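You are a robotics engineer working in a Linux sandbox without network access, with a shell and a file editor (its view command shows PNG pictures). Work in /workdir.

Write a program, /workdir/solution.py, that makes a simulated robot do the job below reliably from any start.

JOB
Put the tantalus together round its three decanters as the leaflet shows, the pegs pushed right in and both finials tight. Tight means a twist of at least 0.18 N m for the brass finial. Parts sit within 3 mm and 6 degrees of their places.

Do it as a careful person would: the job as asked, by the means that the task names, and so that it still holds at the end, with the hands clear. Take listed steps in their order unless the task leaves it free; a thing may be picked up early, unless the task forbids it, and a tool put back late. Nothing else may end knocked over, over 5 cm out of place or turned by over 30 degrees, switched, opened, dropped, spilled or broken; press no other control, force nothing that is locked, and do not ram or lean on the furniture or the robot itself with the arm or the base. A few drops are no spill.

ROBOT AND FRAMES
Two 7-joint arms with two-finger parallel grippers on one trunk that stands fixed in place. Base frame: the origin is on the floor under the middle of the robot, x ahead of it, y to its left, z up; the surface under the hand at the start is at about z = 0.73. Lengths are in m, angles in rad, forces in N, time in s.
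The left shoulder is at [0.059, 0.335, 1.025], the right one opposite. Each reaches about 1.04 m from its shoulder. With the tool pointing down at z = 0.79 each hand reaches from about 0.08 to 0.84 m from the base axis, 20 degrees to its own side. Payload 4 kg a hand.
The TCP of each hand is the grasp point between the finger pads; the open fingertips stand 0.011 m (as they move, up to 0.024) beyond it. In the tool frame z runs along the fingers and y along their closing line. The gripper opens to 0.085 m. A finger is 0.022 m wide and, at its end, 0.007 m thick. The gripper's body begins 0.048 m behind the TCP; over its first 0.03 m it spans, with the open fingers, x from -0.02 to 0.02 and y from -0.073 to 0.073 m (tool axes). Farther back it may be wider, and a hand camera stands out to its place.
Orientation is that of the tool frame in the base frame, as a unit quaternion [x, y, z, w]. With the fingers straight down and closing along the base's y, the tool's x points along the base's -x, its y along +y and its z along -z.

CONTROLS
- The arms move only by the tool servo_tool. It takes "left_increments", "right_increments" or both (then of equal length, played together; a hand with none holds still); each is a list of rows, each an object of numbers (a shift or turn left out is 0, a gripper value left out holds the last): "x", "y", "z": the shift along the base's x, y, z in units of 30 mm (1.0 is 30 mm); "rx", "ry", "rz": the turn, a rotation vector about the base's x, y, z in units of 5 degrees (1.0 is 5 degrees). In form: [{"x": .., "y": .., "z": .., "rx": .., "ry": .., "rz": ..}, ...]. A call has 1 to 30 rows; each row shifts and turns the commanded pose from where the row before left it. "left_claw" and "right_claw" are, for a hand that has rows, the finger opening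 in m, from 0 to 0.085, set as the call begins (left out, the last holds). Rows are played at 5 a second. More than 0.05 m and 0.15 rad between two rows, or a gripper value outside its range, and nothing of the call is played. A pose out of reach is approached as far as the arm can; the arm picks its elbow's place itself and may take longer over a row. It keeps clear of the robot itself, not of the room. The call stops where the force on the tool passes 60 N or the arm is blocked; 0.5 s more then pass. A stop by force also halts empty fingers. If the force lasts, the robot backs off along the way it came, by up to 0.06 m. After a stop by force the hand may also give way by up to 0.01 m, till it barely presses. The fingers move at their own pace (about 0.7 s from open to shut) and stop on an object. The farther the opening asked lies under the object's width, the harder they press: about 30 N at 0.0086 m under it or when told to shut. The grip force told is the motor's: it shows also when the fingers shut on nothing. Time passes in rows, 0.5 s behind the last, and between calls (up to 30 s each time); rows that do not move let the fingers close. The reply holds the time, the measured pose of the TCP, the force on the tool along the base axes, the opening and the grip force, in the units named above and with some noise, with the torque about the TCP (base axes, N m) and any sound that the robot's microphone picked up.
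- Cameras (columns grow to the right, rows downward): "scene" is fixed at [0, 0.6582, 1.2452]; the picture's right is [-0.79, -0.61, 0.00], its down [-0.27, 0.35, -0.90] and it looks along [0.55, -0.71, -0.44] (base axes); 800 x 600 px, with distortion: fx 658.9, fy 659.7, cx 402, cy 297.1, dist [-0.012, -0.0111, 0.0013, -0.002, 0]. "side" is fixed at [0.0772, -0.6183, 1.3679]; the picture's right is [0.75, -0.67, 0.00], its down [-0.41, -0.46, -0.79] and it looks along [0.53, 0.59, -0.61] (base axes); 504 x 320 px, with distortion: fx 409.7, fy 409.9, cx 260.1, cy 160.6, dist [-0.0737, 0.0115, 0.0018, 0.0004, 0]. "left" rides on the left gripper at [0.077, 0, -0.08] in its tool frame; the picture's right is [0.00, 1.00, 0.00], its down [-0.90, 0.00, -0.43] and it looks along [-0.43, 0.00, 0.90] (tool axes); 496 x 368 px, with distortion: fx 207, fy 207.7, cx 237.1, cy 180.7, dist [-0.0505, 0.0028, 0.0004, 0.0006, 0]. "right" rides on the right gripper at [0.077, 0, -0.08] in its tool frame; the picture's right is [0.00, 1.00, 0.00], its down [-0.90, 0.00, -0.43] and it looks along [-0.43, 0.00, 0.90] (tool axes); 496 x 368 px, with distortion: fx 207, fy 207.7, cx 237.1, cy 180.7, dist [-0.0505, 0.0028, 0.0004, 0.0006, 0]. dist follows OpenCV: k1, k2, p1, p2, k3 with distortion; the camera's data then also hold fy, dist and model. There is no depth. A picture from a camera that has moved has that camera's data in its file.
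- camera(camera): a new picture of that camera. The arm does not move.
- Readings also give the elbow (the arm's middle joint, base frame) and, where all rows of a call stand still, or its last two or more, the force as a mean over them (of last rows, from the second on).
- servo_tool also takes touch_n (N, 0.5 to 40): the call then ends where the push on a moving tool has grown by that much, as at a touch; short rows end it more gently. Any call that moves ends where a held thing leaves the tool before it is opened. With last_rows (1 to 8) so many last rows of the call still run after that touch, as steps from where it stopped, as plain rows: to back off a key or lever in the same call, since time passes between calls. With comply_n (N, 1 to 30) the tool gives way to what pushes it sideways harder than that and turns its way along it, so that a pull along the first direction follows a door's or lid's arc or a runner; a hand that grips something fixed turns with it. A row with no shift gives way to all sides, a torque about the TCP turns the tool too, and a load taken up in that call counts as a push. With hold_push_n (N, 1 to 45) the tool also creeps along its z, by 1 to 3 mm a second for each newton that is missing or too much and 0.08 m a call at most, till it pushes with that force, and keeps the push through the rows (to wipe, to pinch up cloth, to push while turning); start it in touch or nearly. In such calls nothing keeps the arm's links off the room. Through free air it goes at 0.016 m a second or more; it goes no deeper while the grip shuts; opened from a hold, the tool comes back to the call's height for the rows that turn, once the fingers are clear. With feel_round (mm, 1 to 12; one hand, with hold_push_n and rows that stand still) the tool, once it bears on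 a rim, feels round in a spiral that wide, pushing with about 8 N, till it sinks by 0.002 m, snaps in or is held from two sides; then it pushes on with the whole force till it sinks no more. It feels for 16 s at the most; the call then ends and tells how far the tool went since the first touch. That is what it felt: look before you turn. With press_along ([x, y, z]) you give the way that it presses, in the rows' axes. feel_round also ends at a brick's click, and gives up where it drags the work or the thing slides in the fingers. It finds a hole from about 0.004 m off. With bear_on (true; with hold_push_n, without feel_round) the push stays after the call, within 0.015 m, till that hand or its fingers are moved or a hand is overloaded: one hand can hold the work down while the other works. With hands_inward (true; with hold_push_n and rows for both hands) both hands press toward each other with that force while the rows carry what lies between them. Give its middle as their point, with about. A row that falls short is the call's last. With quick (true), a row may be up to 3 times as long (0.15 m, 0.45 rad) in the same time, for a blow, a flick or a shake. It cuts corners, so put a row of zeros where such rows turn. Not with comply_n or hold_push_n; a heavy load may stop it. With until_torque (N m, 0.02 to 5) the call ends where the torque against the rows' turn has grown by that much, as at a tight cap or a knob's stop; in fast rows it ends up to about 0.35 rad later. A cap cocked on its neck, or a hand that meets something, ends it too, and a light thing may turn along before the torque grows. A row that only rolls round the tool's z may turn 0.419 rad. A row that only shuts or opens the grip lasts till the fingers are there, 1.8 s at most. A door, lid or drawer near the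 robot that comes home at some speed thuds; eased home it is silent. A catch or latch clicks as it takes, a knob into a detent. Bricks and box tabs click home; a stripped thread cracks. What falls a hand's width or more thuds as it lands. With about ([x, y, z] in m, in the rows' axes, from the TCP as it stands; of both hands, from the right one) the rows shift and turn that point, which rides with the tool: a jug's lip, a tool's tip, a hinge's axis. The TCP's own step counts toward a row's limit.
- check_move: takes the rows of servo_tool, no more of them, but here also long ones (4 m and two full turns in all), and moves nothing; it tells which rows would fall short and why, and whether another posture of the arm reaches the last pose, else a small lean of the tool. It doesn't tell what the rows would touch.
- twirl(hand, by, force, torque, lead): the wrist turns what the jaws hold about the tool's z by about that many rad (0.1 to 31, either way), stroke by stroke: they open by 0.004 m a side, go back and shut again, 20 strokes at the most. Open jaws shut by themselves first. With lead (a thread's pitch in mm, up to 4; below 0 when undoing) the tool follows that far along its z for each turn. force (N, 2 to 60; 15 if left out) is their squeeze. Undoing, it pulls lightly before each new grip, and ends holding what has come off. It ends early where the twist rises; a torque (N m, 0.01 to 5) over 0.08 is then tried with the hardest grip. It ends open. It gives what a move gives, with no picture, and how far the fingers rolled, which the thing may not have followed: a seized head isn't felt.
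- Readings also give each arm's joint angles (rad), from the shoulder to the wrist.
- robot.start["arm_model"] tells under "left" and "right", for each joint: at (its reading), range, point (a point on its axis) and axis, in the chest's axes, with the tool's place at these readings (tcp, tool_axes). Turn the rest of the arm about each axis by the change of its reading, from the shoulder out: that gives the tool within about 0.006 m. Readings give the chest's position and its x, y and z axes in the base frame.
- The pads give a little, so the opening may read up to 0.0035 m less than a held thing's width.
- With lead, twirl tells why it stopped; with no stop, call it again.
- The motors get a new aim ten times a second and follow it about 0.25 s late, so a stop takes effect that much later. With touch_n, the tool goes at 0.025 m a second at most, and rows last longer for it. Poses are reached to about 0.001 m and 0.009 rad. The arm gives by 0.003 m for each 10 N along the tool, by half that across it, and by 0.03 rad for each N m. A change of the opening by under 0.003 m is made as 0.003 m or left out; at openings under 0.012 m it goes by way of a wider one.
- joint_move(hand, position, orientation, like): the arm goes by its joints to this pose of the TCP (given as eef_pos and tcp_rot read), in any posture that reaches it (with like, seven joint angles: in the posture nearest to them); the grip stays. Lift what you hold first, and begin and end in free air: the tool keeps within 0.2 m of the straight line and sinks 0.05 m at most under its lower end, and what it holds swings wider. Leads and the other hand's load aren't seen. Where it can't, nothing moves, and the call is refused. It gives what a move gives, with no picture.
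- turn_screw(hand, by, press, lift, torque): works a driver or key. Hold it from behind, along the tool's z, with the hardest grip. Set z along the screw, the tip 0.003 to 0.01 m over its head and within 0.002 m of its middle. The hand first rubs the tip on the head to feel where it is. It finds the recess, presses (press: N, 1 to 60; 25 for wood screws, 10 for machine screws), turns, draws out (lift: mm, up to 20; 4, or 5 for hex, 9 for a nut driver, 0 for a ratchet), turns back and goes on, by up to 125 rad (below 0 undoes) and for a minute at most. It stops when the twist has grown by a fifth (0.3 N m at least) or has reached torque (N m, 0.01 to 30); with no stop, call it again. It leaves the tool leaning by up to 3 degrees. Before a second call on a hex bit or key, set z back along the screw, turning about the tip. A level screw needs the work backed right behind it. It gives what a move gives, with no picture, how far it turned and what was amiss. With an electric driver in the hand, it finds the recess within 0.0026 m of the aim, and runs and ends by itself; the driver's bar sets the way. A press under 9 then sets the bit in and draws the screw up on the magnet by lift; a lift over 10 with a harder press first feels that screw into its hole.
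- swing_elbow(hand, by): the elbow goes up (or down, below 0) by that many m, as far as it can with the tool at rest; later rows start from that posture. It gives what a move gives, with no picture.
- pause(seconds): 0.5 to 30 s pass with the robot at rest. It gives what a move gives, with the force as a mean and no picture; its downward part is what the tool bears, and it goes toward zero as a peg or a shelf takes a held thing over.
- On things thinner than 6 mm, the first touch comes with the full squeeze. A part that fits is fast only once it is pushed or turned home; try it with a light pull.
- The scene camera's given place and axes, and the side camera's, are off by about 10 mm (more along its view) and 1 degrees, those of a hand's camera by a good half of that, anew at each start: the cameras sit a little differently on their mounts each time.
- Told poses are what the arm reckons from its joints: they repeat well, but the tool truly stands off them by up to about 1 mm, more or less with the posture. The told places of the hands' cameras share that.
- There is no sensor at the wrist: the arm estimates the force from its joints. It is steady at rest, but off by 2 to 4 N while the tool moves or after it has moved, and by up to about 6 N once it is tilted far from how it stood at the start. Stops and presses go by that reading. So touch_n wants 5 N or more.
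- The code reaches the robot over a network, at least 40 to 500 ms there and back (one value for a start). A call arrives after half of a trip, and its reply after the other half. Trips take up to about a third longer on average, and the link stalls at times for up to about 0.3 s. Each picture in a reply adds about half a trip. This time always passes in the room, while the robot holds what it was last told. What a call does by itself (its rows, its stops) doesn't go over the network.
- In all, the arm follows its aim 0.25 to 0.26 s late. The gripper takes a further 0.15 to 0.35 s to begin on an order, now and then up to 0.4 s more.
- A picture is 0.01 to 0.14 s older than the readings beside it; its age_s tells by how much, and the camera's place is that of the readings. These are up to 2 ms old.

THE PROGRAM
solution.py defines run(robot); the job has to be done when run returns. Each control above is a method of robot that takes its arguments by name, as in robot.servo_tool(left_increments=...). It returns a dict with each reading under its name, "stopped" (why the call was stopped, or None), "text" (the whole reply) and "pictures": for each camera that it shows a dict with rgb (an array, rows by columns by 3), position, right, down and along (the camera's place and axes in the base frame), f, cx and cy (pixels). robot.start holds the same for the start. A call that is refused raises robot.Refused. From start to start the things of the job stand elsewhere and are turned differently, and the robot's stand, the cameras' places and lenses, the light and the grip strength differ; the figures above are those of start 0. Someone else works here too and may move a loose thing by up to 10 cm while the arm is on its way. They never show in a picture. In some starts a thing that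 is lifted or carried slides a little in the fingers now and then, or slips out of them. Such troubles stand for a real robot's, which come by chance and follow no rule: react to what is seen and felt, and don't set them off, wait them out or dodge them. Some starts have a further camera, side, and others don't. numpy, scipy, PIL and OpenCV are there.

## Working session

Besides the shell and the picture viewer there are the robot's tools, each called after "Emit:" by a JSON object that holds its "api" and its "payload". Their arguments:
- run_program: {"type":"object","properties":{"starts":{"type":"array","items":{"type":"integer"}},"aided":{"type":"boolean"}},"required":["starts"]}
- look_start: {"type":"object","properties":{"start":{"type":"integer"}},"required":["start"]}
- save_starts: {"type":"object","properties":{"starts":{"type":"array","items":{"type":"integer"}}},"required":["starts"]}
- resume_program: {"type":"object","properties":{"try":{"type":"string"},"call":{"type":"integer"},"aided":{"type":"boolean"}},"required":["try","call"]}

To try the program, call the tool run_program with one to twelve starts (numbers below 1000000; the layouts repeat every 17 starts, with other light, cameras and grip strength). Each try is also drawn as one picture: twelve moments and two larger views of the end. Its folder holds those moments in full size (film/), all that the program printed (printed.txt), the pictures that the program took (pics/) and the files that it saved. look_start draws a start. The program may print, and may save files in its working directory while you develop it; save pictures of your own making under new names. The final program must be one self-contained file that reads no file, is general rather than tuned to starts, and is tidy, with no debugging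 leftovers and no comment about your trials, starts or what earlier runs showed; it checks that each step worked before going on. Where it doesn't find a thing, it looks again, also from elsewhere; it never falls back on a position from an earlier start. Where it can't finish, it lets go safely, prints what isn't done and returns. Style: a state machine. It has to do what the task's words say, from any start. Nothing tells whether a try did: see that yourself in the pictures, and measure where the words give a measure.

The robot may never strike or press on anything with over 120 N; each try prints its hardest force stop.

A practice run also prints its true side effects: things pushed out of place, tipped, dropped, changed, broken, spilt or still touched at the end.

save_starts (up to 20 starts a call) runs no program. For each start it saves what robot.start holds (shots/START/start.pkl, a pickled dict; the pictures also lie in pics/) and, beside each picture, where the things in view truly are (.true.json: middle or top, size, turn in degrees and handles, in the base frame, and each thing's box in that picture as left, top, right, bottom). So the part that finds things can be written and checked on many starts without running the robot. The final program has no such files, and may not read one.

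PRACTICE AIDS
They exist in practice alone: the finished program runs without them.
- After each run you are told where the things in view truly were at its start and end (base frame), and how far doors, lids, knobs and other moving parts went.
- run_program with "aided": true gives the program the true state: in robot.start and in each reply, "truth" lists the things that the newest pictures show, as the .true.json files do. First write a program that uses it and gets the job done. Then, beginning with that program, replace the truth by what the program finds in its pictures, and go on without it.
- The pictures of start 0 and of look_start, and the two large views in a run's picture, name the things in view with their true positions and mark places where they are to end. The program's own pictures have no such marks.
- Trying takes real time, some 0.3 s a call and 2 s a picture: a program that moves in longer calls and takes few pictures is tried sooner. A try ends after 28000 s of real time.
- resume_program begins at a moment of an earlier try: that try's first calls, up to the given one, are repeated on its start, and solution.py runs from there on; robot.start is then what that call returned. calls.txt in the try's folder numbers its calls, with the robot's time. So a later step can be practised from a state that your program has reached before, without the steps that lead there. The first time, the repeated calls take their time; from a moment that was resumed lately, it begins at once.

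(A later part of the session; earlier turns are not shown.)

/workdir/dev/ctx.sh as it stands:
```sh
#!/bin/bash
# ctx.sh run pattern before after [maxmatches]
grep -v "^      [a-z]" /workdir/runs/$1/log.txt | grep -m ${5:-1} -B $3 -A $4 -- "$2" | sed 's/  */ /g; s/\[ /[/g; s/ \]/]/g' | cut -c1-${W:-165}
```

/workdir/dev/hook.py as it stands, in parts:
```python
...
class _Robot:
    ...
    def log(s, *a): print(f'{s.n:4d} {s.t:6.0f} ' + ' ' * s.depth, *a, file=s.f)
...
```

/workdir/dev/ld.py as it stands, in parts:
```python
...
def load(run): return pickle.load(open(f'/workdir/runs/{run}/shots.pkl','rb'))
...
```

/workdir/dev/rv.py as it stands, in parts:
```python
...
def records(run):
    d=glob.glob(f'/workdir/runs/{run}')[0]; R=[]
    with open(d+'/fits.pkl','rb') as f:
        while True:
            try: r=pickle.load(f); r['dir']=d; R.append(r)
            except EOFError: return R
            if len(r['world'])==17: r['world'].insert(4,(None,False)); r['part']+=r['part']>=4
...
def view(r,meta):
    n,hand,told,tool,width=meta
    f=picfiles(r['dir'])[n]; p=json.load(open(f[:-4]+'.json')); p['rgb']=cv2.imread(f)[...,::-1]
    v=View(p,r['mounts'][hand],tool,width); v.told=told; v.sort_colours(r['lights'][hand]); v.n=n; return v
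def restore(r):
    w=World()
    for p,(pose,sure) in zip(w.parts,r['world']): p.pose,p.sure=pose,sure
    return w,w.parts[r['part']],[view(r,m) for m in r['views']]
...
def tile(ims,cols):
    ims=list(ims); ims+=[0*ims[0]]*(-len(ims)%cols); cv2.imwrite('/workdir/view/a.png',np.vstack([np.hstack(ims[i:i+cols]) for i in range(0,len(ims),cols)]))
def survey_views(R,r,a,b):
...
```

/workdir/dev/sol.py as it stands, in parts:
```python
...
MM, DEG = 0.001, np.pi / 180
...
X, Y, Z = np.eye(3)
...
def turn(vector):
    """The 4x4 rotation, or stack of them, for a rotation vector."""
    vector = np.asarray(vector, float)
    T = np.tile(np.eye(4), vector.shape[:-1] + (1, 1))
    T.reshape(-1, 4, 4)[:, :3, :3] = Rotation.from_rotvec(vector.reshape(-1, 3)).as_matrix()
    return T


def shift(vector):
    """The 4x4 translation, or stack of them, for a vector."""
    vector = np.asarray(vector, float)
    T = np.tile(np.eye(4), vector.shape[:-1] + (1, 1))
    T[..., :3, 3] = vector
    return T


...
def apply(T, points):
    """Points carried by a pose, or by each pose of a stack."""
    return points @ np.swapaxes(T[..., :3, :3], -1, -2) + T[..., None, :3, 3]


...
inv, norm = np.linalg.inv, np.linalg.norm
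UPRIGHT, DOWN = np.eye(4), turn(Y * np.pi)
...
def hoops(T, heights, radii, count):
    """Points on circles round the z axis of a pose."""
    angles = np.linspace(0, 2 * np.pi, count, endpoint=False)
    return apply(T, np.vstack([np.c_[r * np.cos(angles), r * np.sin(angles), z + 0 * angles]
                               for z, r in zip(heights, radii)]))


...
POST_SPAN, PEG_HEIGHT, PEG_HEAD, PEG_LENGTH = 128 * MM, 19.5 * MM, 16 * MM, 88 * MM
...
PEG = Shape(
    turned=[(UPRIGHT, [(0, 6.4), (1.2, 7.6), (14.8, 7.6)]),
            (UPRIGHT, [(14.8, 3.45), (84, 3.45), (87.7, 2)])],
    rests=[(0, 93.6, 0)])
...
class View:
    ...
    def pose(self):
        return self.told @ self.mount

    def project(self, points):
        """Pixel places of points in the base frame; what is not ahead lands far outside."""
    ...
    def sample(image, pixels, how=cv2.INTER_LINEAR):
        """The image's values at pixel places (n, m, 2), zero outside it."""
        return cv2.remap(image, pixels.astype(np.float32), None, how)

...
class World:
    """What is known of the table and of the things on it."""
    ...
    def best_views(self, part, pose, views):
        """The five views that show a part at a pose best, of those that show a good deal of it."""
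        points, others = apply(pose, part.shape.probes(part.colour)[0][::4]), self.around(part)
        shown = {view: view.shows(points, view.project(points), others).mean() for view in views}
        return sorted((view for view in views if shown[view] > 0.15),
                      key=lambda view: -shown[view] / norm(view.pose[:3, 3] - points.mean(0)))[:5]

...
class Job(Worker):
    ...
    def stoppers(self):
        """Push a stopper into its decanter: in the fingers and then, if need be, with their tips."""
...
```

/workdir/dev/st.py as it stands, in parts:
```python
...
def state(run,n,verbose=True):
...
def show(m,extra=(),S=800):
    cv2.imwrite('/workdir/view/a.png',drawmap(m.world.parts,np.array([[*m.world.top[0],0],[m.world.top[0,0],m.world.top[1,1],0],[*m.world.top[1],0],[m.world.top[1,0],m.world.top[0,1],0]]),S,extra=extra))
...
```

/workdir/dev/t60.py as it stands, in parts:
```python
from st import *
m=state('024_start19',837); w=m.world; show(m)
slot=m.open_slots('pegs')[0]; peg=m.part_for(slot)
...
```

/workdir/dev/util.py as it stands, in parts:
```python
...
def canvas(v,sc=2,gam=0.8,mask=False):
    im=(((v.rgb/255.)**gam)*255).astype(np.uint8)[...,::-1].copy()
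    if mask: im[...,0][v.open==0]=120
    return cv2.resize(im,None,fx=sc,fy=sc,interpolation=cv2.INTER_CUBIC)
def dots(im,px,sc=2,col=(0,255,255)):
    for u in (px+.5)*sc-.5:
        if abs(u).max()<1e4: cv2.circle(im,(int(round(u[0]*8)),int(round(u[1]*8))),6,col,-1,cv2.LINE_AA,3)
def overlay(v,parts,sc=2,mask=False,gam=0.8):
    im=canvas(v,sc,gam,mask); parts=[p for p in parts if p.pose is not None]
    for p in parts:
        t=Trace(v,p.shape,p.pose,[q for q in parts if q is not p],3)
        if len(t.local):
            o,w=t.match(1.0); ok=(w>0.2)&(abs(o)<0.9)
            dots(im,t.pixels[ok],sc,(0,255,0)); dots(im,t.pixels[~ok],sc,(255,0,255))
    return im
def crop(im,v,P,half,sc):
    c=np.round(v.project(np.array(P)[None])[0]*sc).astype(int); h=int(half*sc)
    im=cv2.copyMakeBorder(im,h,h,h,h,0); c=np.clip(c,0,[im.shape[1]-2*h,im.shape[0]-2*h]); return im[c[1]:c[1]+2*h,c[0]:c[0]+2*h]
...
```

```bash
cd /workdir/dev; grep -v "^      [a-z]" ../runs/024_start26/log.txt | awk '($1>=431 && $1<=475)' | sed 's/  */ /g; s/\[ /[/g; s/ \]/]/g' | cut -c1-135 | grep -v "SWING\|plinth";  grep "fit peg held" ../runs/024_start26/log.txt | awk '$1>475' | sed 's/  */ /g; s/\[ /[/g; s/ \]/]/g; s/fit peg held q 1.00 x1//' | cut -c1-135 | awk 'NR%2'
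```

```text
 431 752 back_up 
 433 758 go l [641 180 814 30 -5 181] n3 6s twist 151/164 bend 1.12 q [0.234, 1.012, 0.511, 1.223, -0.984, 1.328, 0.501]
 435 762 -> [626 154 767 30 -5 182] F [2.3 0.2 -2.9]
 435 762 feed 
 435 762 line_up 
 436 762 fit peg held q 1.00 x1 d [-0.1 0.1 -0.1 0. -0.2 0.1] err [0.8 -0.3 3.3] tilt 90/85
 440 767 fit peg held q 1.00 x1 d [-0. 0. -0. -0. -0.1 0.1] err [0.5 -0. 3.4] tilt 90/85
 446 776 push 20.0 lim 14
 447 778 r [6.3 0.5 -0.2] F [-0.6 1.7 2.6] | l [0. 0. 0.] F [3.3 -0.1 -1.8]
 448 780 r [2.8 0. 0.3] F [-5.7 0.6 3.2] | l [0. 0. 0.] F [3.5 -0.1 -1.9]
 449 781 r [2.3 0.7 -0.6] F [-10.9 -0.8 2.8] | l [2.4 0.3 -0.1] F [6.3 -1.9 -1.5]
 450 783 r [0.5 0.8 0.2] F [-13.8 0.9 1.6] | l [0. 0. 0.2] F [10.5 -1.3 -4.3]
 451 785 r [0.1 -0.7 -0.2] F [-18.4 0.7 2.8] | l [0.2 0.1 0.9] F [15.8 -0.6 -5.5]
 452 787 r [-4.7 -1.9 0.7] F [-11.7 2.4 1.8] | l [-4.6 0.6 -1.] F [13.6 1.5 -1.4]
 453 789 r [-0.5 -0.4 0.] F [-6.8 1.9 1.6] | l [-0.4 -0.4 0.] F [9.2 2.8 -1.5]
 454 791 r [0.4 -0.2 0.5] F [-5.6 1.5 2.7] | l [0.5 -1.8 -0.7] F [4.2 1.2 0.7]
 455 793 r [0.2 0.1 -0.7] F [-5.5 -0.4 3.1] | l [0.2 0. 0.] F [1.4 -0.9 -0.1]
 456 795 r [-0.1 1. 0.3] F [-1.4 0.4 2.3] | l [1.5 0.9 1.1] F [-1.2 0.4 -1.3]
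 456 795 -> gone 9.4 18
 457 796 line_up 
 458 796 fit peg held q 1.00 x1 d [-0.1 0. -0.1 -0. -0. 0.] err [0.1 -0.5 4.2] tilt 90/84
 463 802 fit peg held q 1.00 x1 d [0. 0. 0. 0. 0. 0.] err [0.5 -0.5 6.] tilt 90/80
 464 804 push 20.0 lim 14
 465 806 r [5.7 1.1 0.3] F [-0.5 1.8 3.9] | l [0. 0. 0.] F [-1.3 0.5 -1.3]
 466 808 r [5.3 -1. -0.1] F [-2.4 1.6 3.5] | l [0. 0. 0.1] F [-1.3 0.5 -1.3]
 467 810 r [2.6 0.9 0.] F [-7.1 1.1 4.6] | l [2. -0.2 0.4] F [1.9 0.4 -1.3]
 468 812 r [1.1 0.5 -0.5] F [-12.1 1.5 4.7] | l [0.7 0.7 -0.1] F [7.2 -0.1 -2.5]
 469 813 r [0.1 -0.4 0.1] F [-16.5 1.8 5.4] | l [0.2 -0.2 0.] F [14. -1.8 -4.1]
 470 815 r [-4.5 -1.6 -0.3] F [-8.4 3.1 2.7] | l [-4.2 1. -0.2] F [9.7 -0.6 -0.4]
 471 817 r [-1.1 -0.4 0.7] F [-4.2 2.3 2.1] | l [-0.9 -0.5 0.] F [6.8 1.2 1.1]
 471 817 -> gone 11.9 15
 472 818 line_up 
 473 818 fit peg held q 1.00 x1 d [-0.1 0.2 -0.2 -0. -0.1 0.1] err [0.5 -0.5 6.8] tilt 89/79
 475 821 go r [409 137 764 0 -19 361] n2 2s twist 257/275 bend 0.61 q [0.815, 0.932, -0.454, 1.555, 1.002, 0.796, 1.337]
 480 826  d [0. 0. 0. 0. 0. 0.] err [1.5 0.3 6.2] tilt 90/79
 488 835  d [0. 0. 0. 0. 0. 0.] err [1.6 0.1 6.4] tilt 90/78
 509 867  d [0. 0. 0. 0. 0. 0.] err [0.8 -0. 5.9] tilt 90/79
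 532 900  d [0. 0. 0. 0. 0. 0.] err [1.7 -0.2 6.4] tilt 90/78
 552 929  d [0. 0. 0. 0. 0. 0.] err [1.9 -0. 7.6] tilt 90/77
 562 941  d [0. 0. 0. 0. 0. 0.] err [1.9 -0.5 7.] tilt 90/78
 585 975  d [0. 0. 0. 0. 0. 0.] err [2.1 -0. 7.] tilt 90/78
 646 1096  d [0.5 -0.1 -0.3 0. -0.2 -0.] err [-0.2 0.4 0.2] tilt 90/90
 887 1524  d [-0.2 0.1 -0.3 0. -0. -0.2] err [0.6 0.3 2.] tilt 90/86
 906 1551  d [0.1 -0.2 0. 0. -0.1 -0.1] err [0.6 1.2 3.1] tilt 90/85
 915 1561  d [0. -0. -0. -0. 0. -0.1] err [0.9 0.6 3.3] tilt 90/84
 933 1589  d [0. 0. 0. -0. 0.1 -0.1] err [1. 0.2 3.1] tilt 90/84
 950 1614  d [-0.1 -0.1 -0.2 -0. 0.1 -0.3] err [0.7 0.1 3.7] tilt 90/83
 969 1642  d [-0. -0.2 -0. 0. -0.3 -0.3] err [1.8 0.8 3.2] tilt 90/84
 989 1670  d [-0.1 -0.1 -0.1 0. -0.1 -0.1] err [2.2 0.4 3.8] tilt 90/82
1001 1683  d [0. 0.1 0. 0. -0.1 -0.1] err [2.4 0.2 3.5] tilt 90/81
1022 1712  d [0. -0. 0. -0. 0. 0.] err [3.4 0. 4.] tilt 90/79
1032 1724  d [0. 0.1 -0. -0. 0.1 -0.] err [2.3 0.5 3.3] tilt 90/80
1049 1748  d [-0. 0.2 -0. 0. 0. -0.1] err [3.1 0.2 -6.2] tilt 90/77
```

```bash
cd /workdir/dev; cat > t62.py <<'E'
from rv import *
ims=[]
for run,ns in (('024_start26',(436,463,646,887)),('024_start19',(357,376,429,500))):
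    R=records(run)
    for n in ns:
        r=[q for q in R if q['n']==n and q['kind']=='load'][0]; w,p,V=restore(r); v=V[0]; p.pose=r['pose']
        im=canvas(v,5,0.6); dots(im,v.project(apply(p.pose,hoops(UPRIGHT,[0.0877],[0.002],6))),5,(0,255,0))
        t=min((t for t in r['truth'] if 'peg' in t['name']),key=lambda t:norm(t['centre']-p.centre))
        im=crop(im,v,p.centre+0.02*p.pose[:3,2],45,5)[:,100:-100].copy(); cv2.putText(im,f"{n} tilt {t['tilt']}",(4,14),0,0.5,(255,255,255)); ims.append(im)
tile(ims,8)
E
python3 t62.py
```

```text
(no output)
```

View /workdir/view/a.png

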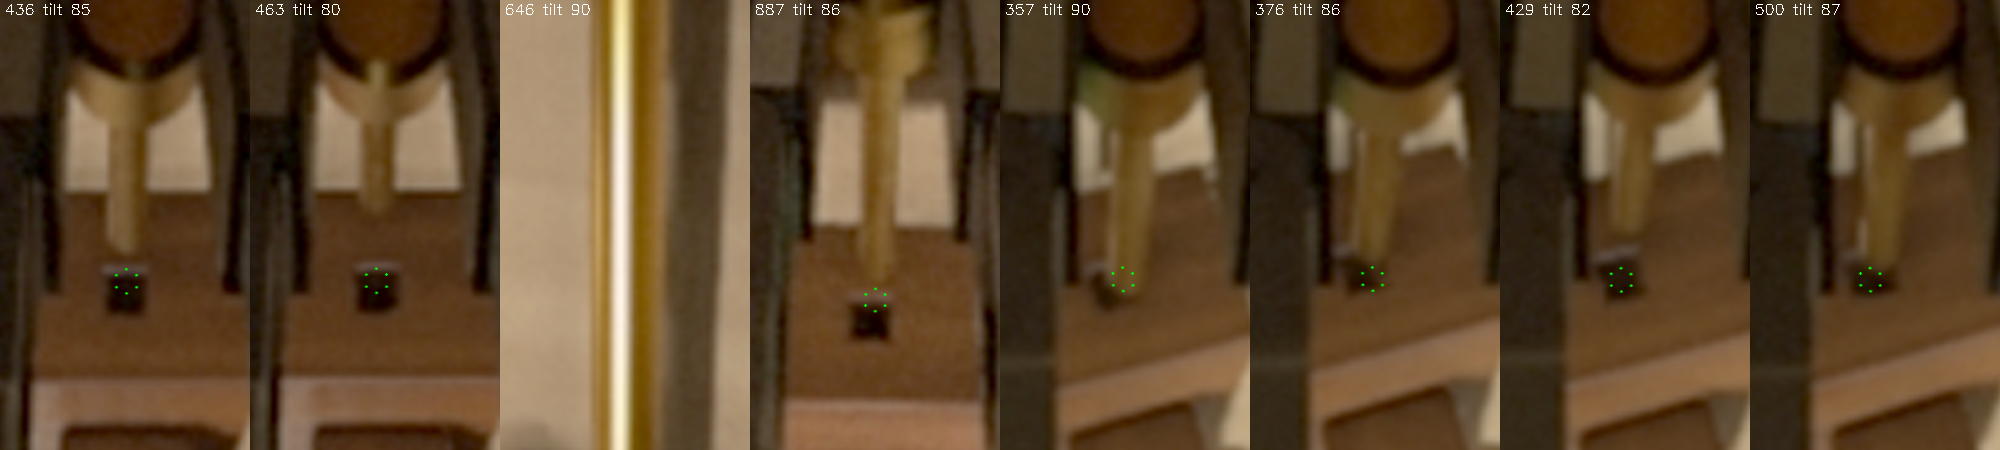

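```bash
cd /workdir/dev; W=150 bash ctx.sh 024_start26 'stopper is not where' 16 0 | grep -v SWING; echo; grep "red stopper" ../runs/024_start21/log.txt | sed 's/  */ /g; s/\[ /[/g; s/ \]/]/g' | cut -c1-150 | head -16
```

```text
 199 368 fit plinth q 0.95 x1 d [0.3 0.1 0. 0. 0. -0.] err [0.7 0.5 -0.1] tilt 0/0 yaw -90.1/-90.0
 199 368 fit post q 0.88 x1 d [-0.6 -0.3 -0.2 -0.1 0. -0.3] err [-0. 0.2 0.2] tilt 0/0 yaw 89.6/90.0
 199 368 -> out -0.2
 199 368 POSTS cpu 74
 199 368 MOVE_PLINTH cpu 74
 202 376 go l [538 -46 831 0 0 0] n3 4s twist 58/38 bend 1.09 q [0.387, 0.993, -0.634, 1.136, 0.567, 1.178, 2.138]
 203 376 fit plinth q 0.84 x1 d [-0.9 0.6 0. 0. 0. 0.1] err [-0.2 1.1 -0.1] tilt 0/0 yaw -89.9/-90.0
 210 390 fit plinth q 0.90 x1 d [-0.8 0.3 0. 0. 0. 0.3] err [-0.1 0.4 -0.1] tilt 0/0 yaw -89.8/-90.0
 210 390 MOVE_PLINTH cpu 76
 210 390 PEGS cpu 77
 213 400 go l [430 470 1049 0 0 80] n3 5s twist 56/60 bend 1.32 q [-0.178, 0.216, 0.237, 1.606, -0.054, 1.326, 2.171]
 214 400 take red stopper right [442. 173. 778. 0. 0. 285.] -> [550. -330. 778. 0. 0. 285.] stop
 216 405 go r [441 174 832 0 0 285] n2 5s twist 219/231 bend 1.18 q [0.738, 1.009, -0.456, 1.007, 0.412, 1.21, 0.679]
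 217 405 fit red stopper q 0.00 x1 d [-1.4 -1.7 0. 0. 0. 0.] err [-4.2 58.8 0.] tilt 0/177
 217 405 SETBACK the red stopper is not where it was

 red stopper True [895.6 -108.7 756.] err [340.6 -6.7 0.] tilt 0/0
 765 1524 SETBACK the hands don't get at the red stopper
 796 1597 SETBACK the hands don't get at the red stopper
 red stopper True [880.7 -108.9 756.] err [325.7 -6.9 0.] tilt 180/0
 867 1734 SETBACK the hands don't get at the red stopper
 900 1812 SETBACK the hands don't get at the red stopper
 934 1891 SETBACK the hands don't get at the red stopper
 red stopper True [898.6 -111.2 756.] err [343.6 -9.2 0.] tilt 0/0
1008 2033 SETBACK the hands don't get at the red stopper
1041 2112 SETBACK the hands don't get at the red stopper
 red stopper True [895.1 -111.1 755.1] err [340.1 -9.1 -0.9] tilt 7/0
1161 2351 SETBACK the hands don't get at the red stopper
 red stopper True [880.4 -107.9 756.] err [325.4 -5.9 0.] tilt 180/0
1237 2498 SETBACK the hands don't get at the red stopper
1269 2574 SETBACK the hands don't get at the red stopper
1301 2648 SETBACK the hands don't get at the red stopper
```

```bash
cd /workdir/dev; grep -m 18 "^      [a-z]" ../runs/024_start21/log.txt | sed 's/  */ /g; s/\[ /[/g; s/ \]/]/g' | cut -c1-120; cat sv.py; python3 - <<'E'
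from rv import *
R=records('024_start21'); r=R[0]; w,p,_=restore(r); V=survey_views(R,r,0,r['n']-2)
print(len(V))
st=w.stoppers[1]; B=w.best_views(st,st.pose,V)
tile([overlay(v,[st,w.fixtures[0]],2) for v in B[:2]],2)
E
```

```text
 plinth True [694.7 -32.7 746.9] err [-0.3 0.3 -0.1] tilt 0/0 yaw -92.2/-92.0
 leaflet True [957.9 -102.2 863.] err [2.9 2.8 0.] tilt 36/0
 rack True [512.6 205.6 742.8] 
 peg rest True [537.2 -9.4 738.9] 
 wall lamps True [960. -530. 1200.] 
 bar True [800.2 -29.5 757.7] err [0.2 0.5 0.] tilt 0/0 yaw -90.7/-91.0
 post True [697.7 -337.4 753.] err [-1.3 0.6 0.] tilt 90/90
 post True [622.7 -241.2 753.] err [-1.3 -0.2 0.] tilt 90/90
 green decanter True [839.9 195.2 797.] err [-0.1 1.2 -0.] tilt 0/0
 red decanter True [693.6 196.4 797.] err [-0.4 0.4 -0.] tilt 0/0
 blue decanter True [715.1 291. 797.] err [0.1 -0. -0.] tilt 0/0
 green stopper True [610.3 195.8 756.] err [-0.7 0.8 0.] tilt 0/0
 red stopper True [895.6 -108.7 756.] err [340.6 -6.7 0.] tilt 0/0
 blue stopper True [471.8 292.7 756.] err [-1.2 0.7 0.] tilt 0/0
 peg True [534.5 18.7 747.9] err [-0.5 0.7 1.9] tilt 90/90
 peg True [534.4 -37.9 747.9] err [-0.6 0.1 1.9] tilt 90/90
 finial True [534.7 -340.2 743.] err [-1.3 -0.2 0.] tilt 0/0
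 finial True [475.3 -175. 743.] err [-1.7 -1. 0.] tilt 0/0
"""offline replay of a run's first survey from its pictures"""
from rv import *
def rawviews(run,count=20):
    d=glob.glob(f'/workdir/runs/{run}')[0]; M={h:np.eye(4) for h in HANDS}; V=[]
    for n,f in list(picfiles(d).items())[:count]:
        h='left' if 'left' in f else 'right'; p=json.load(open(f[:-4]+'.json')); p['rgb']=cv2.imread(f)[...,::-1]
        v=View(p,M[h],camera_pose(p)@inv(CAMT),0.085); v.hand=h; v.n=n; v.high=v.tool[2,3]>1.0 and v.tool[2,2]<-0.99; V.append(v)
    L={h:table_light([v for v in V if v.high and v.hand==h]) for h in HANDS}
    for v in V: v.sort_colours(L[v.hand])
    return V,M,L
class Replay(Job):
    def __init__(s,run):
        s.V,s.M,s.lights=rawviews(run); s.world=World(); s.keep_free=[]; s.steps=leaflet(s.world); s.rounds=Counter(survey=1)
        s.arms={h:type('A',(),dict(hand=h,mount=s.M[h]))() for h in HANDS}
    def look_over(s,arm,k): return [v for v in s.V if v.high and v.hand==arm.hand]
    def look_round(s,p,d,hands=None): return [v for v in s.V if not v.high and v.hand in hands] if hands else []
def replay(run):
    j=Replay(run)
    try: j.survey()
    except Setback as e: print(run,e)
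    return j
def mapimage(j):
    w=j.world; seen=Volume([v for v in j.V if v.high]).cells[COLOURS.index('table'),:,:,0].astype(np.float32)
    im=np.dstack([seen*160]*3).astype(np.uint8); im[w.table>0,1]=230; im[footprints(w.around())>0]=(0,0,255)
    (r0,r1),(c0,c1)=to_cells(w.top); cv2.rectangle(im,(int(c0),int(r0)),(int(c1),int(r1)),(255,0,255))
    return cv2.resize(im[::-1,::-1],None,fx=1.7,fy=1.7,interpolation=cv2.INTER_NEAREST)
if __name__=='__main__':
    ims=[]
    for run in sys.argv[1:]:
        j=replay(run); im=mapimage(j).copy(); cv2.putText(im,run,(4,14),0,0.5,(255,255,255)); ims.append(im); print(run,j.world.top.ravel())
    tile(ims,3)
20
```

View /workdir/view/a.png

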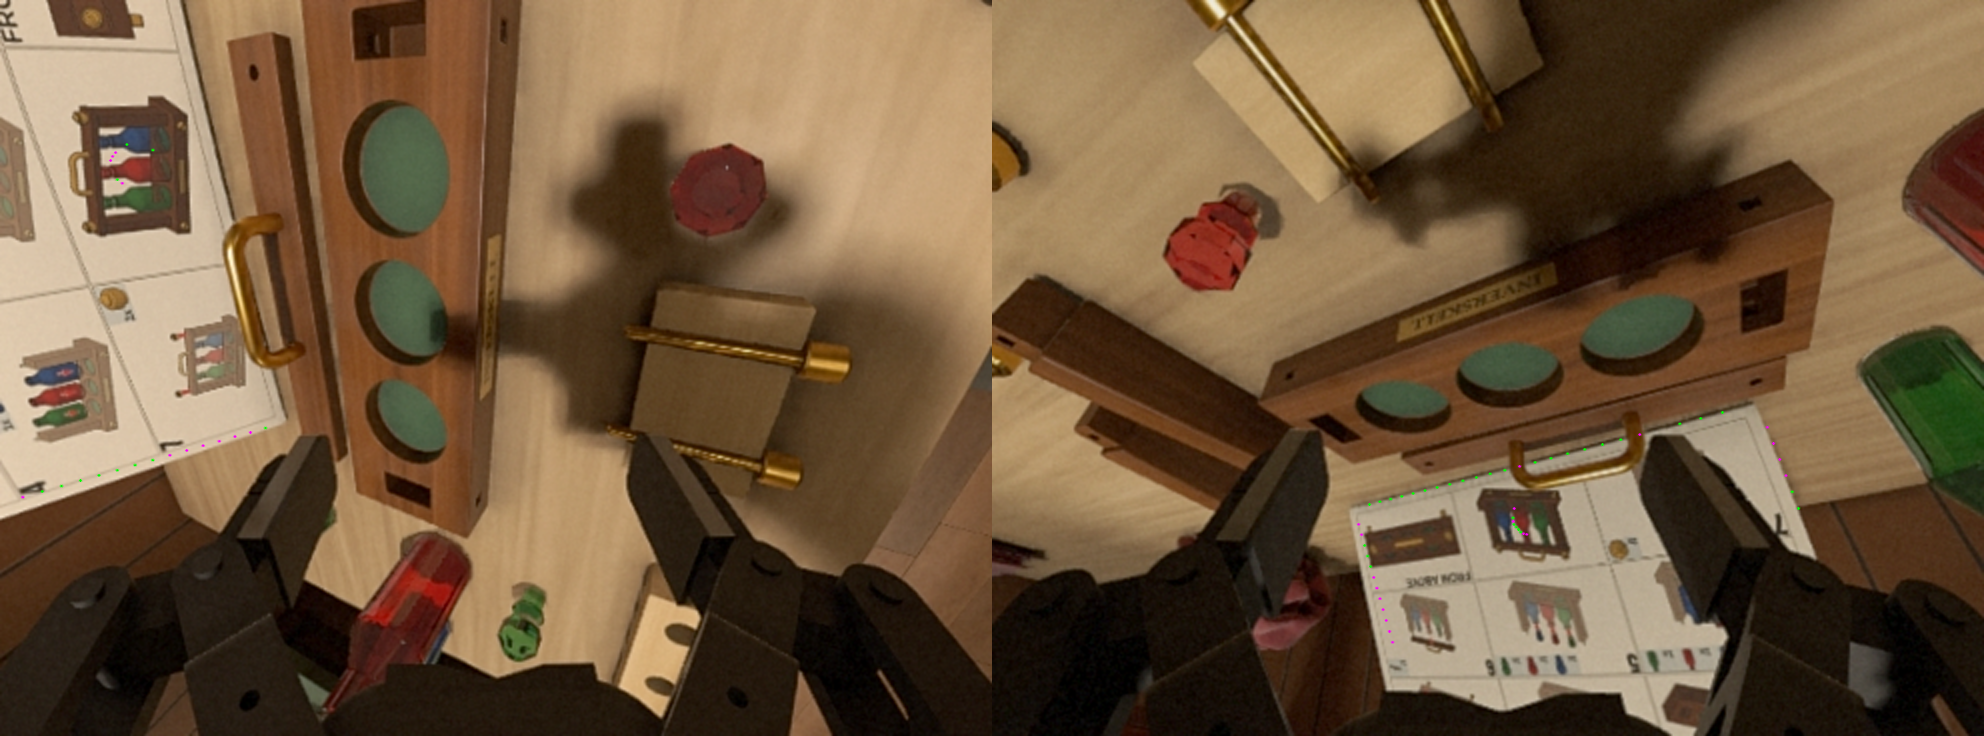

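```bash
cd /workdir/dev; cat > t63.py <<'E'
from st import *
m=state('024_start37',641); w=m.world; 
fp=sol.find_path
def f(hand,a,b,*k):
    r=fp(hand,a,b,*k)
    if r is not None and m.arms[hand].load: print('   path',hand,(r/MD).round().tolist()); raise SystemExit
    return r
sol.find_path=f; show(m); print(w.top)
m.plinth_placed=True
m.run()
E
python3 t63.py; grep -h -B3 "left the tool" ../runs/02[0-4]_*/log.txt | grep -A3 "STOPPED\|-> w" | sed 's/  */ /g' | cut -c1-70 | grep "STOPPED" | wc -l; for f in ../runs/02[0-4]_*/log.txt; do awk -v f=$(basename $(dirname $f)) '/ take /{p=$4" "$5; } /-> w/{t=$2} /left the tool/{print f, p, $2-t, $7}' $f; done
```

```text
[[ 0.29 -0.9 ]
 [ 0.96  0.3 ]]
  take green stopper right [307. 170. 778.   0.   0. 360.] -> [551. -10. 915.   0.   0. 291.]  4 0
   path right [[307.0, 170.0, 808.0, 0.0, 0.0, 360.0], [484.0, -54.0, 982.0, 0.0, 0.0, 291.0], [551.0, -10.0, 952.0, 0.0, 0.0, 291.0]]
26
020_start0 post right 2 8
020_start0 blue decanter 174 5
020_start0 red stopper 1 5
020_start12 finial right 64 5
020_start12 finial right 2 7
020_start7 post right 2 4
020_start7 red decanter 269 5
020_start7 bar right 2 5
021_start14 green stopper 70 20
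021_start14 green stopper 298 3
021_start14 green stopper 298 3
021_start15 finial right 2 6
021_start15 finial right 4 12
022_start20 blue stopper 2 7
022_start20 finial right 2 9
022_start23 finial right 331 5
022_start23 finial left 705 13
022_start25 blue decanter 47 5
022_start25 finial right 3 8
023_start33 blue decanter 53 5
023_start40 green decanter 64 5
023_start40 bar right 2 4
024_start21 post right 6 5
024_start26 peg right 171 5
024_start29 peg left 37 5
024_start32 peg left 44 5
024_start37 green stopper 2 6
```

View /workdir/view/a.png

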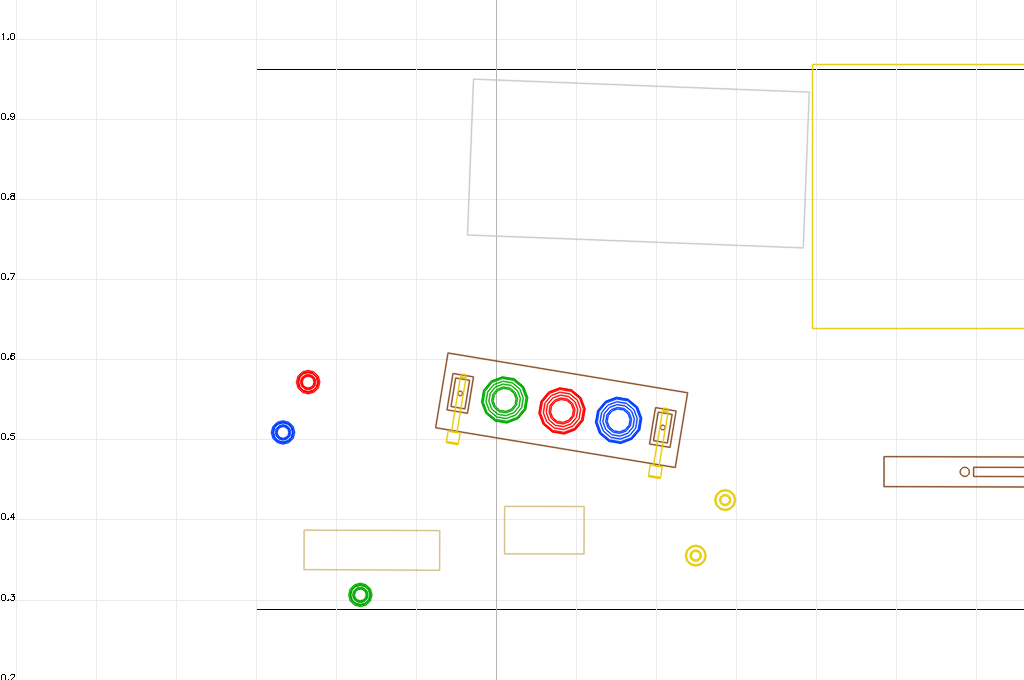

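```bash
cd /workdir/dev; cat > t64.py <<'E'
from rv import *
D=[]
for d in sorted(glob.glob('/workdir/runs/02[0-4]_*')):
    run=os.path.basename(d)
    try: R=records(run)
    except Exception as e: print(run,e); continue
    W=World()
    for r in R:
        if W.parts[r['part']].name=='peg' and r['truth'] and len(r['views'])==1 and abs(r['views'][0][4]-0.0157)<0.002:
            pose=r['prior']; c=apply(pose,PEG.middle)[0]
            T=[t for t in r['truth'] if 'peg' in t['name'] and norm(t['centre']-c)<0.02]
            if T: r['t']=T[0]; r['run']=run; D.append(r)
pickle.dump(D,open('pegs.pkl','wb')); print(len(D),len({r['run'] for r in D}))
from collections import Counter
print(Counter(int(r['t']['tilt']) for r in D))
first={}
for r in D: first.setdefault((r['run'],r['part']),r)
print(Counter(int(r['t']['tilt']) for r in first.values()))
E
python3 t64.py; for f in ../runs/02[1-4]_*/log.txt; do echo -n "$(basename $(dirname $f)):$(grep -c 'push 20.0 lim 14' $f) "; done
```

```text
272 33
Counter({90: 136, 86: 21, 91: 20, 84: 11, 95: 8, 88: 8, 85: 8, 78: 8, 92: 7, 87: 7, 93: 6, 94: 5, 79: 5, 77: 5, 82: 4, 83: 4, 80: 4, 89: 2, 81: 2, 72: 1})
Counter({90: 54, 86: 4, 91: 2, 93: 1, 84: 1, 88: 1, 85: 1})
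021_start14:2 021_start15:4 021_start2:2 021_start4:2 021_start5:3 021_start9:2 022_start14:2 022_start15:2 022_start17:2 022_start18:2 022_start20:2 022_start23:2 022_start24:2 022_start25:2 023_start22:0 023_start27:3 023_start28:0 023_start29:0 023_start30:2 023_start33:2 023_start37:0 023_start40:2 024_start19:8 024_start21:2 024_start22:2 024_start26:15 024_start28:2 024_start29:2 024_start31:2 024_start32:2 024_start37:2 
```

```bash
cd /workdir/dev; cat > t65.py <<'E'
from rv import *
D=pickle.load(open('pegs.pkl','rb'))
def truepitch(r):
    """pitch about tool y of the truth relative to prior, from the true tilt"""
    pose=r['prior']; tool=r['views'][0][3]
    want=np.cos((180-r['t']['tilt'])*DEG)
    A=np.arange(-25,25.01,0.1)*DEG
    z=(turn(np.outer(A,tool[:3,1]))@pose)[:,2,2]
    return A[abs(z-want).argmin()]/DEG
def pivoted(pose,tool,A):
    head=shift(apply(pose,Z*7.5*MM)[0]); return head@turn(np.outer(A,tool[:3,1]))@inv(head)@pose
if __name__=='__main__':
    first={}
    for r in D: first.setdefault((r['run'],r['part']),r)
    ims=[]
    for r in first.values():
        v=view(r,r['views'][0]); a=truepitch(r)
        P=pivoted(r['prior'],v.tool,(a+np.arange(-14,14.01,0.125))*DEG)
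        tips=apply(P,Z*PEG_LENGTH)[:,0]; pts=tips[:,None]+np.arange(-7,7.1,0.25)[:,None]*MM*v.tool[:3,1]
        im=(255*(v.sample(v.rgb,v.project(pts))/255.)**0.7).astype(np.uint8)[...,::-1].copy(); im[112,:6]=(0,255,0); im[:,-1]=0; ims.append(im)
    tile(ims,32)
E
python3 t65.py
```

```text
Traceback (most recent call last):
  File "/workdir/dev/t65.py", line 17, in <module>
    v=view(r,r['views'][0]); a=truepitch(r)
  File "/workdir/dev/rv.py", line 16, in view
    f=picfiles(r['dir'])[n]; p=json.load(open(f[:-4]+'.json')); p['rgb']=cv2.imread(f)[...,::-1]
      ~~~~~~~~~~~~~~~~~~^^^
KeyError: 462
```

View /workdir/view/a.png

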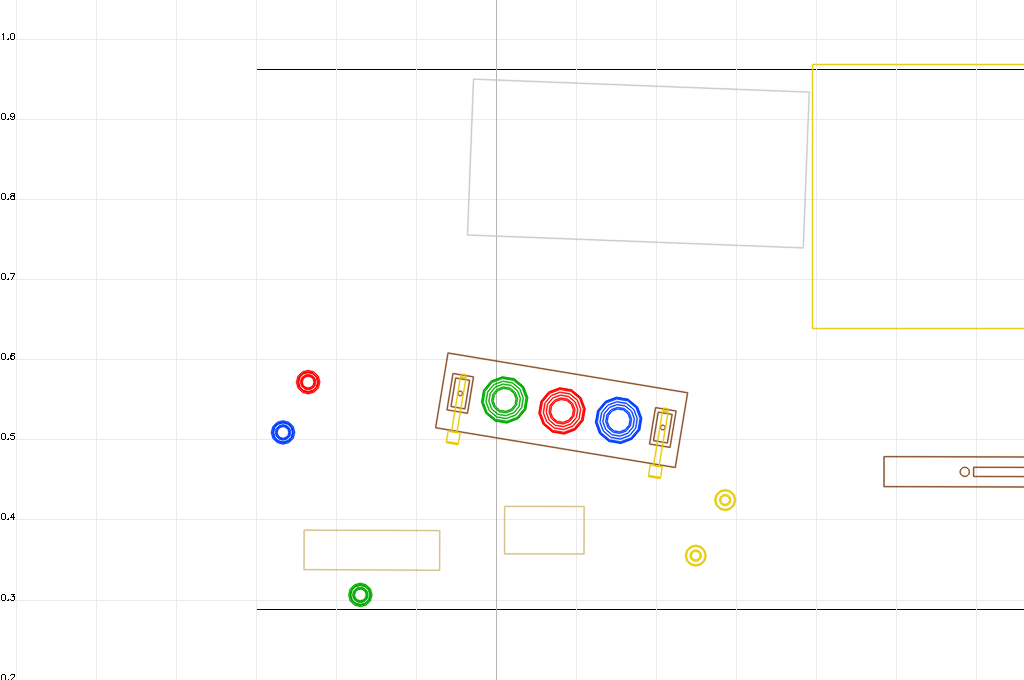

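```bash
cd /workdir/dev; sed -i "s/if T: r\['t'\]/if T and r['views'][0][0] in picfiles(r['dir']): r['t']/" t64.py; python3 t64.py | head -1; python3 t65.py && echo ok
```

```text
217 27
ok
```

View /workdir/view/a.png

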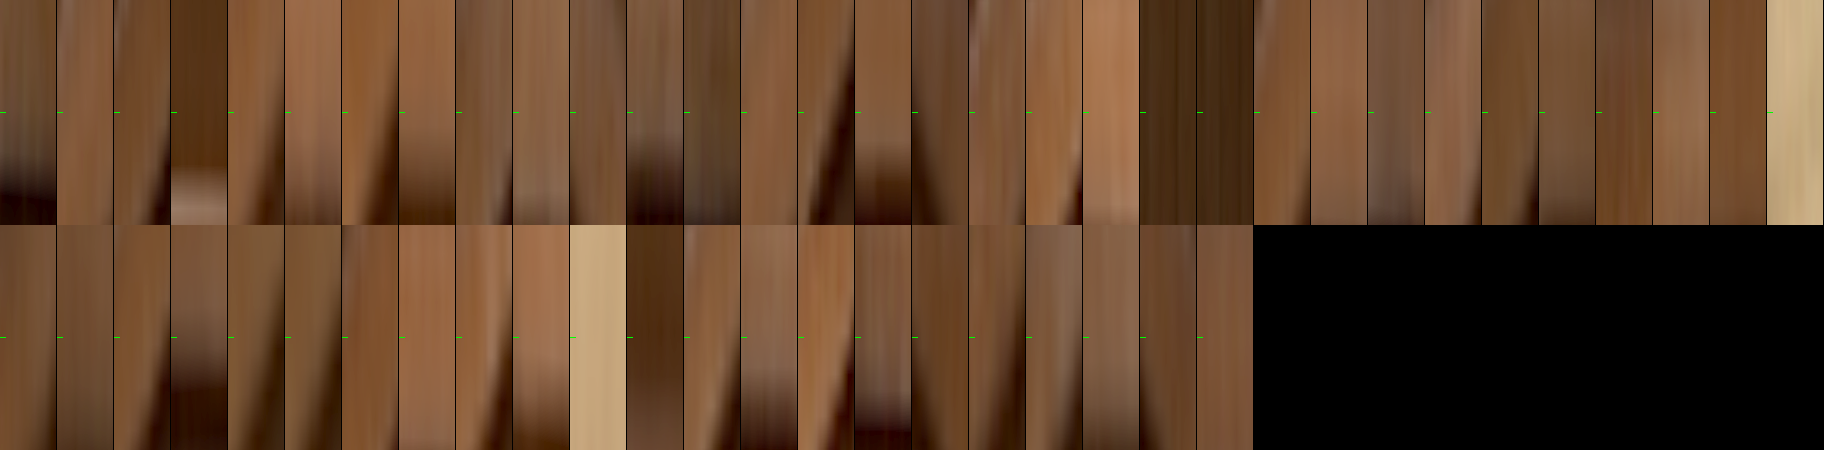

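```bash
cd /workdir/dev; sed -i "s/apply(P,Z\*PEG_LENGTH)/apply(P,Z[None]*PEG_LENGTH)/" t65.py; python3 t65.py && echo ok
```

```text
ok
```

View /workdir/view/a.png

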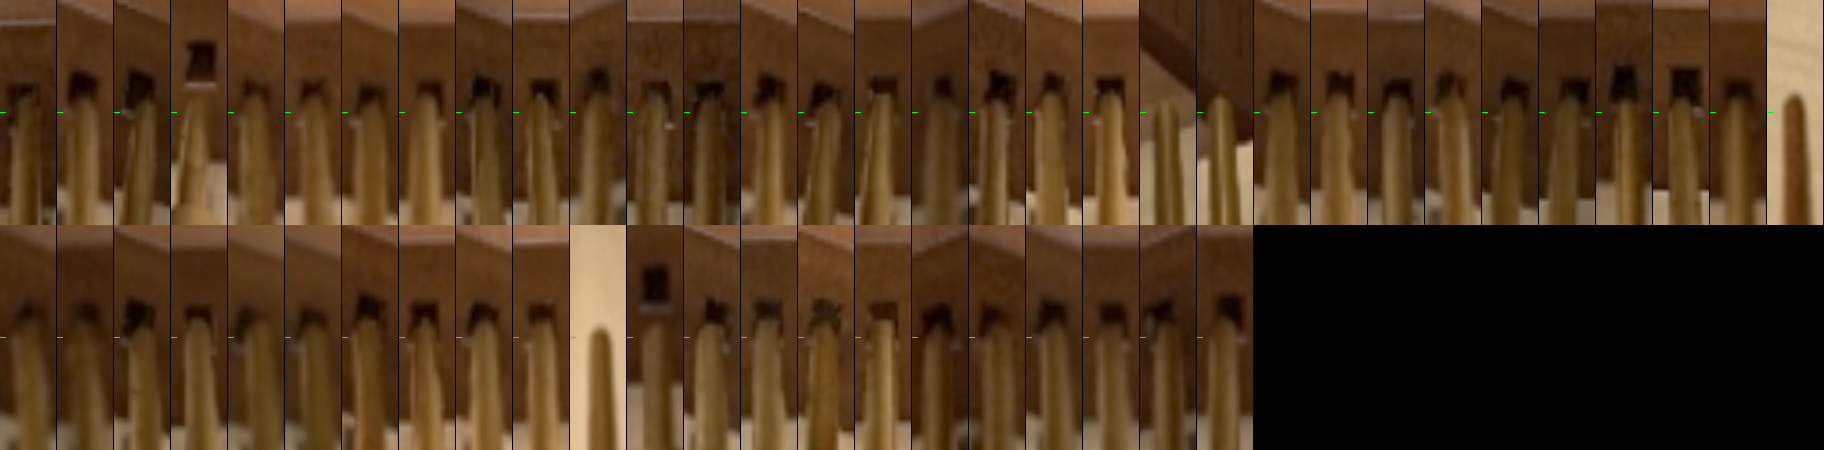

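```bash
cd /workdir/dev; cat > t66.py <<'E'
from t65 import *
A=np.arange(18,-16,-0.25); S=[]
for r in D:
    v=view(r,r['views'][0])
    if v.tool[:3,0]@r['prior'][:3,2]>0: continue
    P=pivoted(r['pose'],v.tool,A*DEG)
    pts=apply(P,Z[None]*PEG_LENGTH)+np.outer(np.arange(-7,7.1,1)*MM,v.tool[:3,1])
    L=v.sample(v.light,v.project(pts))
    # true tip: centre + axis from tilt
    Pt=pivoted(r['prior'],v.tool,[truepitch(r)*DEG])[0]; tip=r['t']['centre']+Pt[:3,2]*43.8*MM
    a=A[norm(v.project(pts[:,7])-v.project(tip[None]),axis=1).argmin()]
    S.append((r['run'],r['n'],a,L,r['t']['tilt']))
pickle.dump((A,S),open('strips.pkl','wb'))
E
python3 t66.py; cat > t67.py <<'E'
import pickle,numpy as np
np.set_printoptions(suppress=True,precision=2,linewidth=200)
A,S=pickle.load(open('strips.pkl','rb'))
def est(L,w,n,eps,cap):
    l=np.log(L[:,6:9].mean(1)+eps)-np.log(L[:,[0,1,13,14]].mean(1)+eps)
    e=(l@w).clip(0,cap)
    step=np.convolve(e,np.repeat((-1,1),n)/n,'valid')
    return A[step.argmax()+n]+2,step.max()
for w in ((-.5,1,-.5),(-.7,1,-.3),(-.4,1,-.4),(-.6,1,-.2),(-.3,1,-.5),(-.3,1,-.3),(-.5,1,0),(-.8,1,0)):
  for eps in (0.003,0.01):
   for n in (10,16):
    E=np.array([(est(L,np.array(w),n,eps,0.3)[0]-a,est(L,np.array(w),n,eps,0.3)[1]) for *_,a,L,t in S]); m=np.median(E[:,0])
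    print(w,eps,n,m,np.percentile(abs(E[:,0]-m),(50,80,90,95)),(abs(E[:,0]-m)>2).sum(),np.percentile(E[:,1],(2,10,50)))
E
python3 t67.py
```

```text
(-0.5, 1, -0.5) 0.003 10 0.0 [ 0.5   1.    2.58 11.75] 23 [0.09 0.16 0.24]
(-0.5, 1, -0.5) 0.003 16 0.0 [ 0.5   1.    2.65 12.16] 23 [0.07 0.17 0.25]
(-0.5, 1, -0.5) 0.01 10 -2.625 [ 2.62  4.62  8.95 10.88] 127 [0.04 0.09 0.14]
(-0.5, 1, -0.5) 0.01 16 -2.25 [ 2.5   5.25  9.58 11.41] 121 [0.03 0.09 0.14]
(-0.7, 1, -0.3) 0.003 10 -3.25 [ 1.75  4.25  8.5  10.25] 98 [0.02 0.15 0.23]
(-0.7, 1, -0.3) 0.003 16 -3.0 [ 1.75  4.25  8.75 10.75] 101 [0.01 0.16 0.23]
(-0.7, 1, -0.3) 0.01 10 -3.5 [ 0.75  4.25  8.75 10.5 ] 65 [0.03 0.14 0.23]
(-0.7, 1, -0.3) 0.01 16 -4.0 [1.   3.75 7.38 9.91] 60 [0.01 0.13 0.21]
(-0.4, 1, -0.4) 0.003 10 -0.125 [0.62 1.03 1.88 9.38] 20 [0.03 0.15 0.27]
(-0.4, 1, -0.4) 0.003 16 -0.25 [0.5  1.25 2.   9.16] 20 [0.02 0.11 0.28]
(-0.4, 1, -0.4) 0.01 10 0.25 [ 0.75  2.5  10.25 13.  ] 46 [0.03 0.09 0.17]
(-0.4, 1, -0.4) 0.01 16 0.25 [ 0.75  2.25  9.25 12.66] 47 [0.02 0.08 0.19]
(-0.6, 1, -0.2) 0.003 10 -0.75 [ 1.5   3.25  8.88 12.32] 65 [0.02 0.15 0.21]
(-0.6, 1, -0.2) 0.003 16 -0.75 [ 1.25  3.25  9.83 12.5 ] 62 [0.02 0.15 0.21]
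(-0.6, 1, -0.2) 0.01 10 -3.5 [ 1.    4.75  8.58 10.25] 78 [0.03 0.11 0.18]
(-0.6, 1, -0.2) 0.01 16 -3.75 [ 1.25  5.25  7.9  10.  ] 82 [0.03 0.11 0.18]
(-0.3, 1, -0.5) 0.003 10 0.0 [0.5 1.  2.  9. ] 20 [0.04 0.15 0.27]
(-0.3, 1, -0.5) 0.003 16 0.0 [0.5  1.   2.   8.91] 20 [0.03 0.11 0.28]
(-0.3, 1, -0.5) 0.01 10 0.25 [ 0.5   1.25  3.98 10.  ] 23 [0.03 0.1  0.21]
(-0.3, 1, -0.5) 0.01 16 0.25 [0.5  1.25 2.58 9.66] 27 [0.02 0.07 0.24]
(-0.3, 1, -0.3) 0.003 10 0.0 [0.5  1.   2.83 9.25] 26 [0.05 0.17 0.28]
(-0.3, 1, -0.3) 0.003 16 -0.125 [0.62 1.12 2.7  9.12] 26 [0.03 0.12 0.28]
(-0.3, 1, -0.3) 0.01 10 0.25 [ 0.5   1.25  8.55 10.25] 29 [0.05 0.11 0.22]
(-0.3, 1, -0.3) 0.01 16 0.0 [0.75 1.75 6.28 9.91] 33 [0.03 0.09 0.24]
(-0.5, 1, 0) 0.003 10 -0.25 [ 0.5   2.25  7.65 10.16] 44 [0.08 0.16 0.26]
(-0.5, 1, 0) 0.003 16 -0.25 [ 0.75  2.    9.   11.66] 41 [0.06 0.15 0.26]
(-0.5, 1, 0) 0.01 10 -0.25 [ 2.    4.15  9.23 13.07] 102 [0.05 0.09 0.15]
(-0.5, 1, 0) 0.01 16 -0.25 [ 2.25  4.5  10.08 13.41] 107 [0.05 0.09 0.16]
(-0.8, 1, 0) 0.003 10 -3.25 [ 1.25  4.75  8.75 10.5 ] 85 [0.02 0.16 0.23]
(-0.8, 1, 0) 0.003 16 -3.375 [ 1.38  4.88  8.45 10.38] 89 [0.01 0.18 0.24]
(-0.8, 1, 0) 0.01 10 -3.75 [ 1.    4.5   8.58 10.41] 66 [0.03 0.17 0.24]
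(-0.8, 1, 0) 0.01 16 -4.25 [1.   4.   8.08 9.91] 59 [0.02 0.16 0.23]
```

```bash
cd /workdir/dev; cat > t68.py <<'E'
import pickle,numpy as np,cv2
A,S=pickle.load(open('strips.pkl','rb'))
def est(L,w=np.array((-.35,1,-.5)),n=14,eps=0.003,cap=0.3):
    l=np.log(L[:,6:9].mean(1)+eps)-np.log(L[:,[0,1,13,14]].mean(1)+eps)
    e=(l@w).clip(0,cap)
    step=np.convolve(e,np.repeat((-1,1),n)/n,'valid')
    return A[step.argmax()+n]+2,step.max()
def showbad(est):
  ims=[]
  for run,n,a,L,t in S:
    b,q=est(L)
    if abs(b-a)>1.6:
        im=cv2.resize((255*L.clip(0,1)**0.32).astype(np.uint8)[...,::-1],None,fx=4,fy=2,interpolation=cv2.INTER_CUBIC).copy()
        im[int(8*(20-a))%len(im),:8]=(0,255,0); im[int(8*(20-b)),-8:]=(255,0,255); im[:,-1]=0
        for k,s in enumerate((run[2]+'_'+run[9:],str(n),f'{q:.2f}')): cv2.putText(im,s,(0,236+14*k),0,0.4,(255,255,255))
        ims.append(im)
  print(len(ims)); cv2.imwrite('../view/a.png',np.hstack(ims[:32]))
if __name__=='__main__': showbad(est)
E
python3 t68.py
```

```text
22
```

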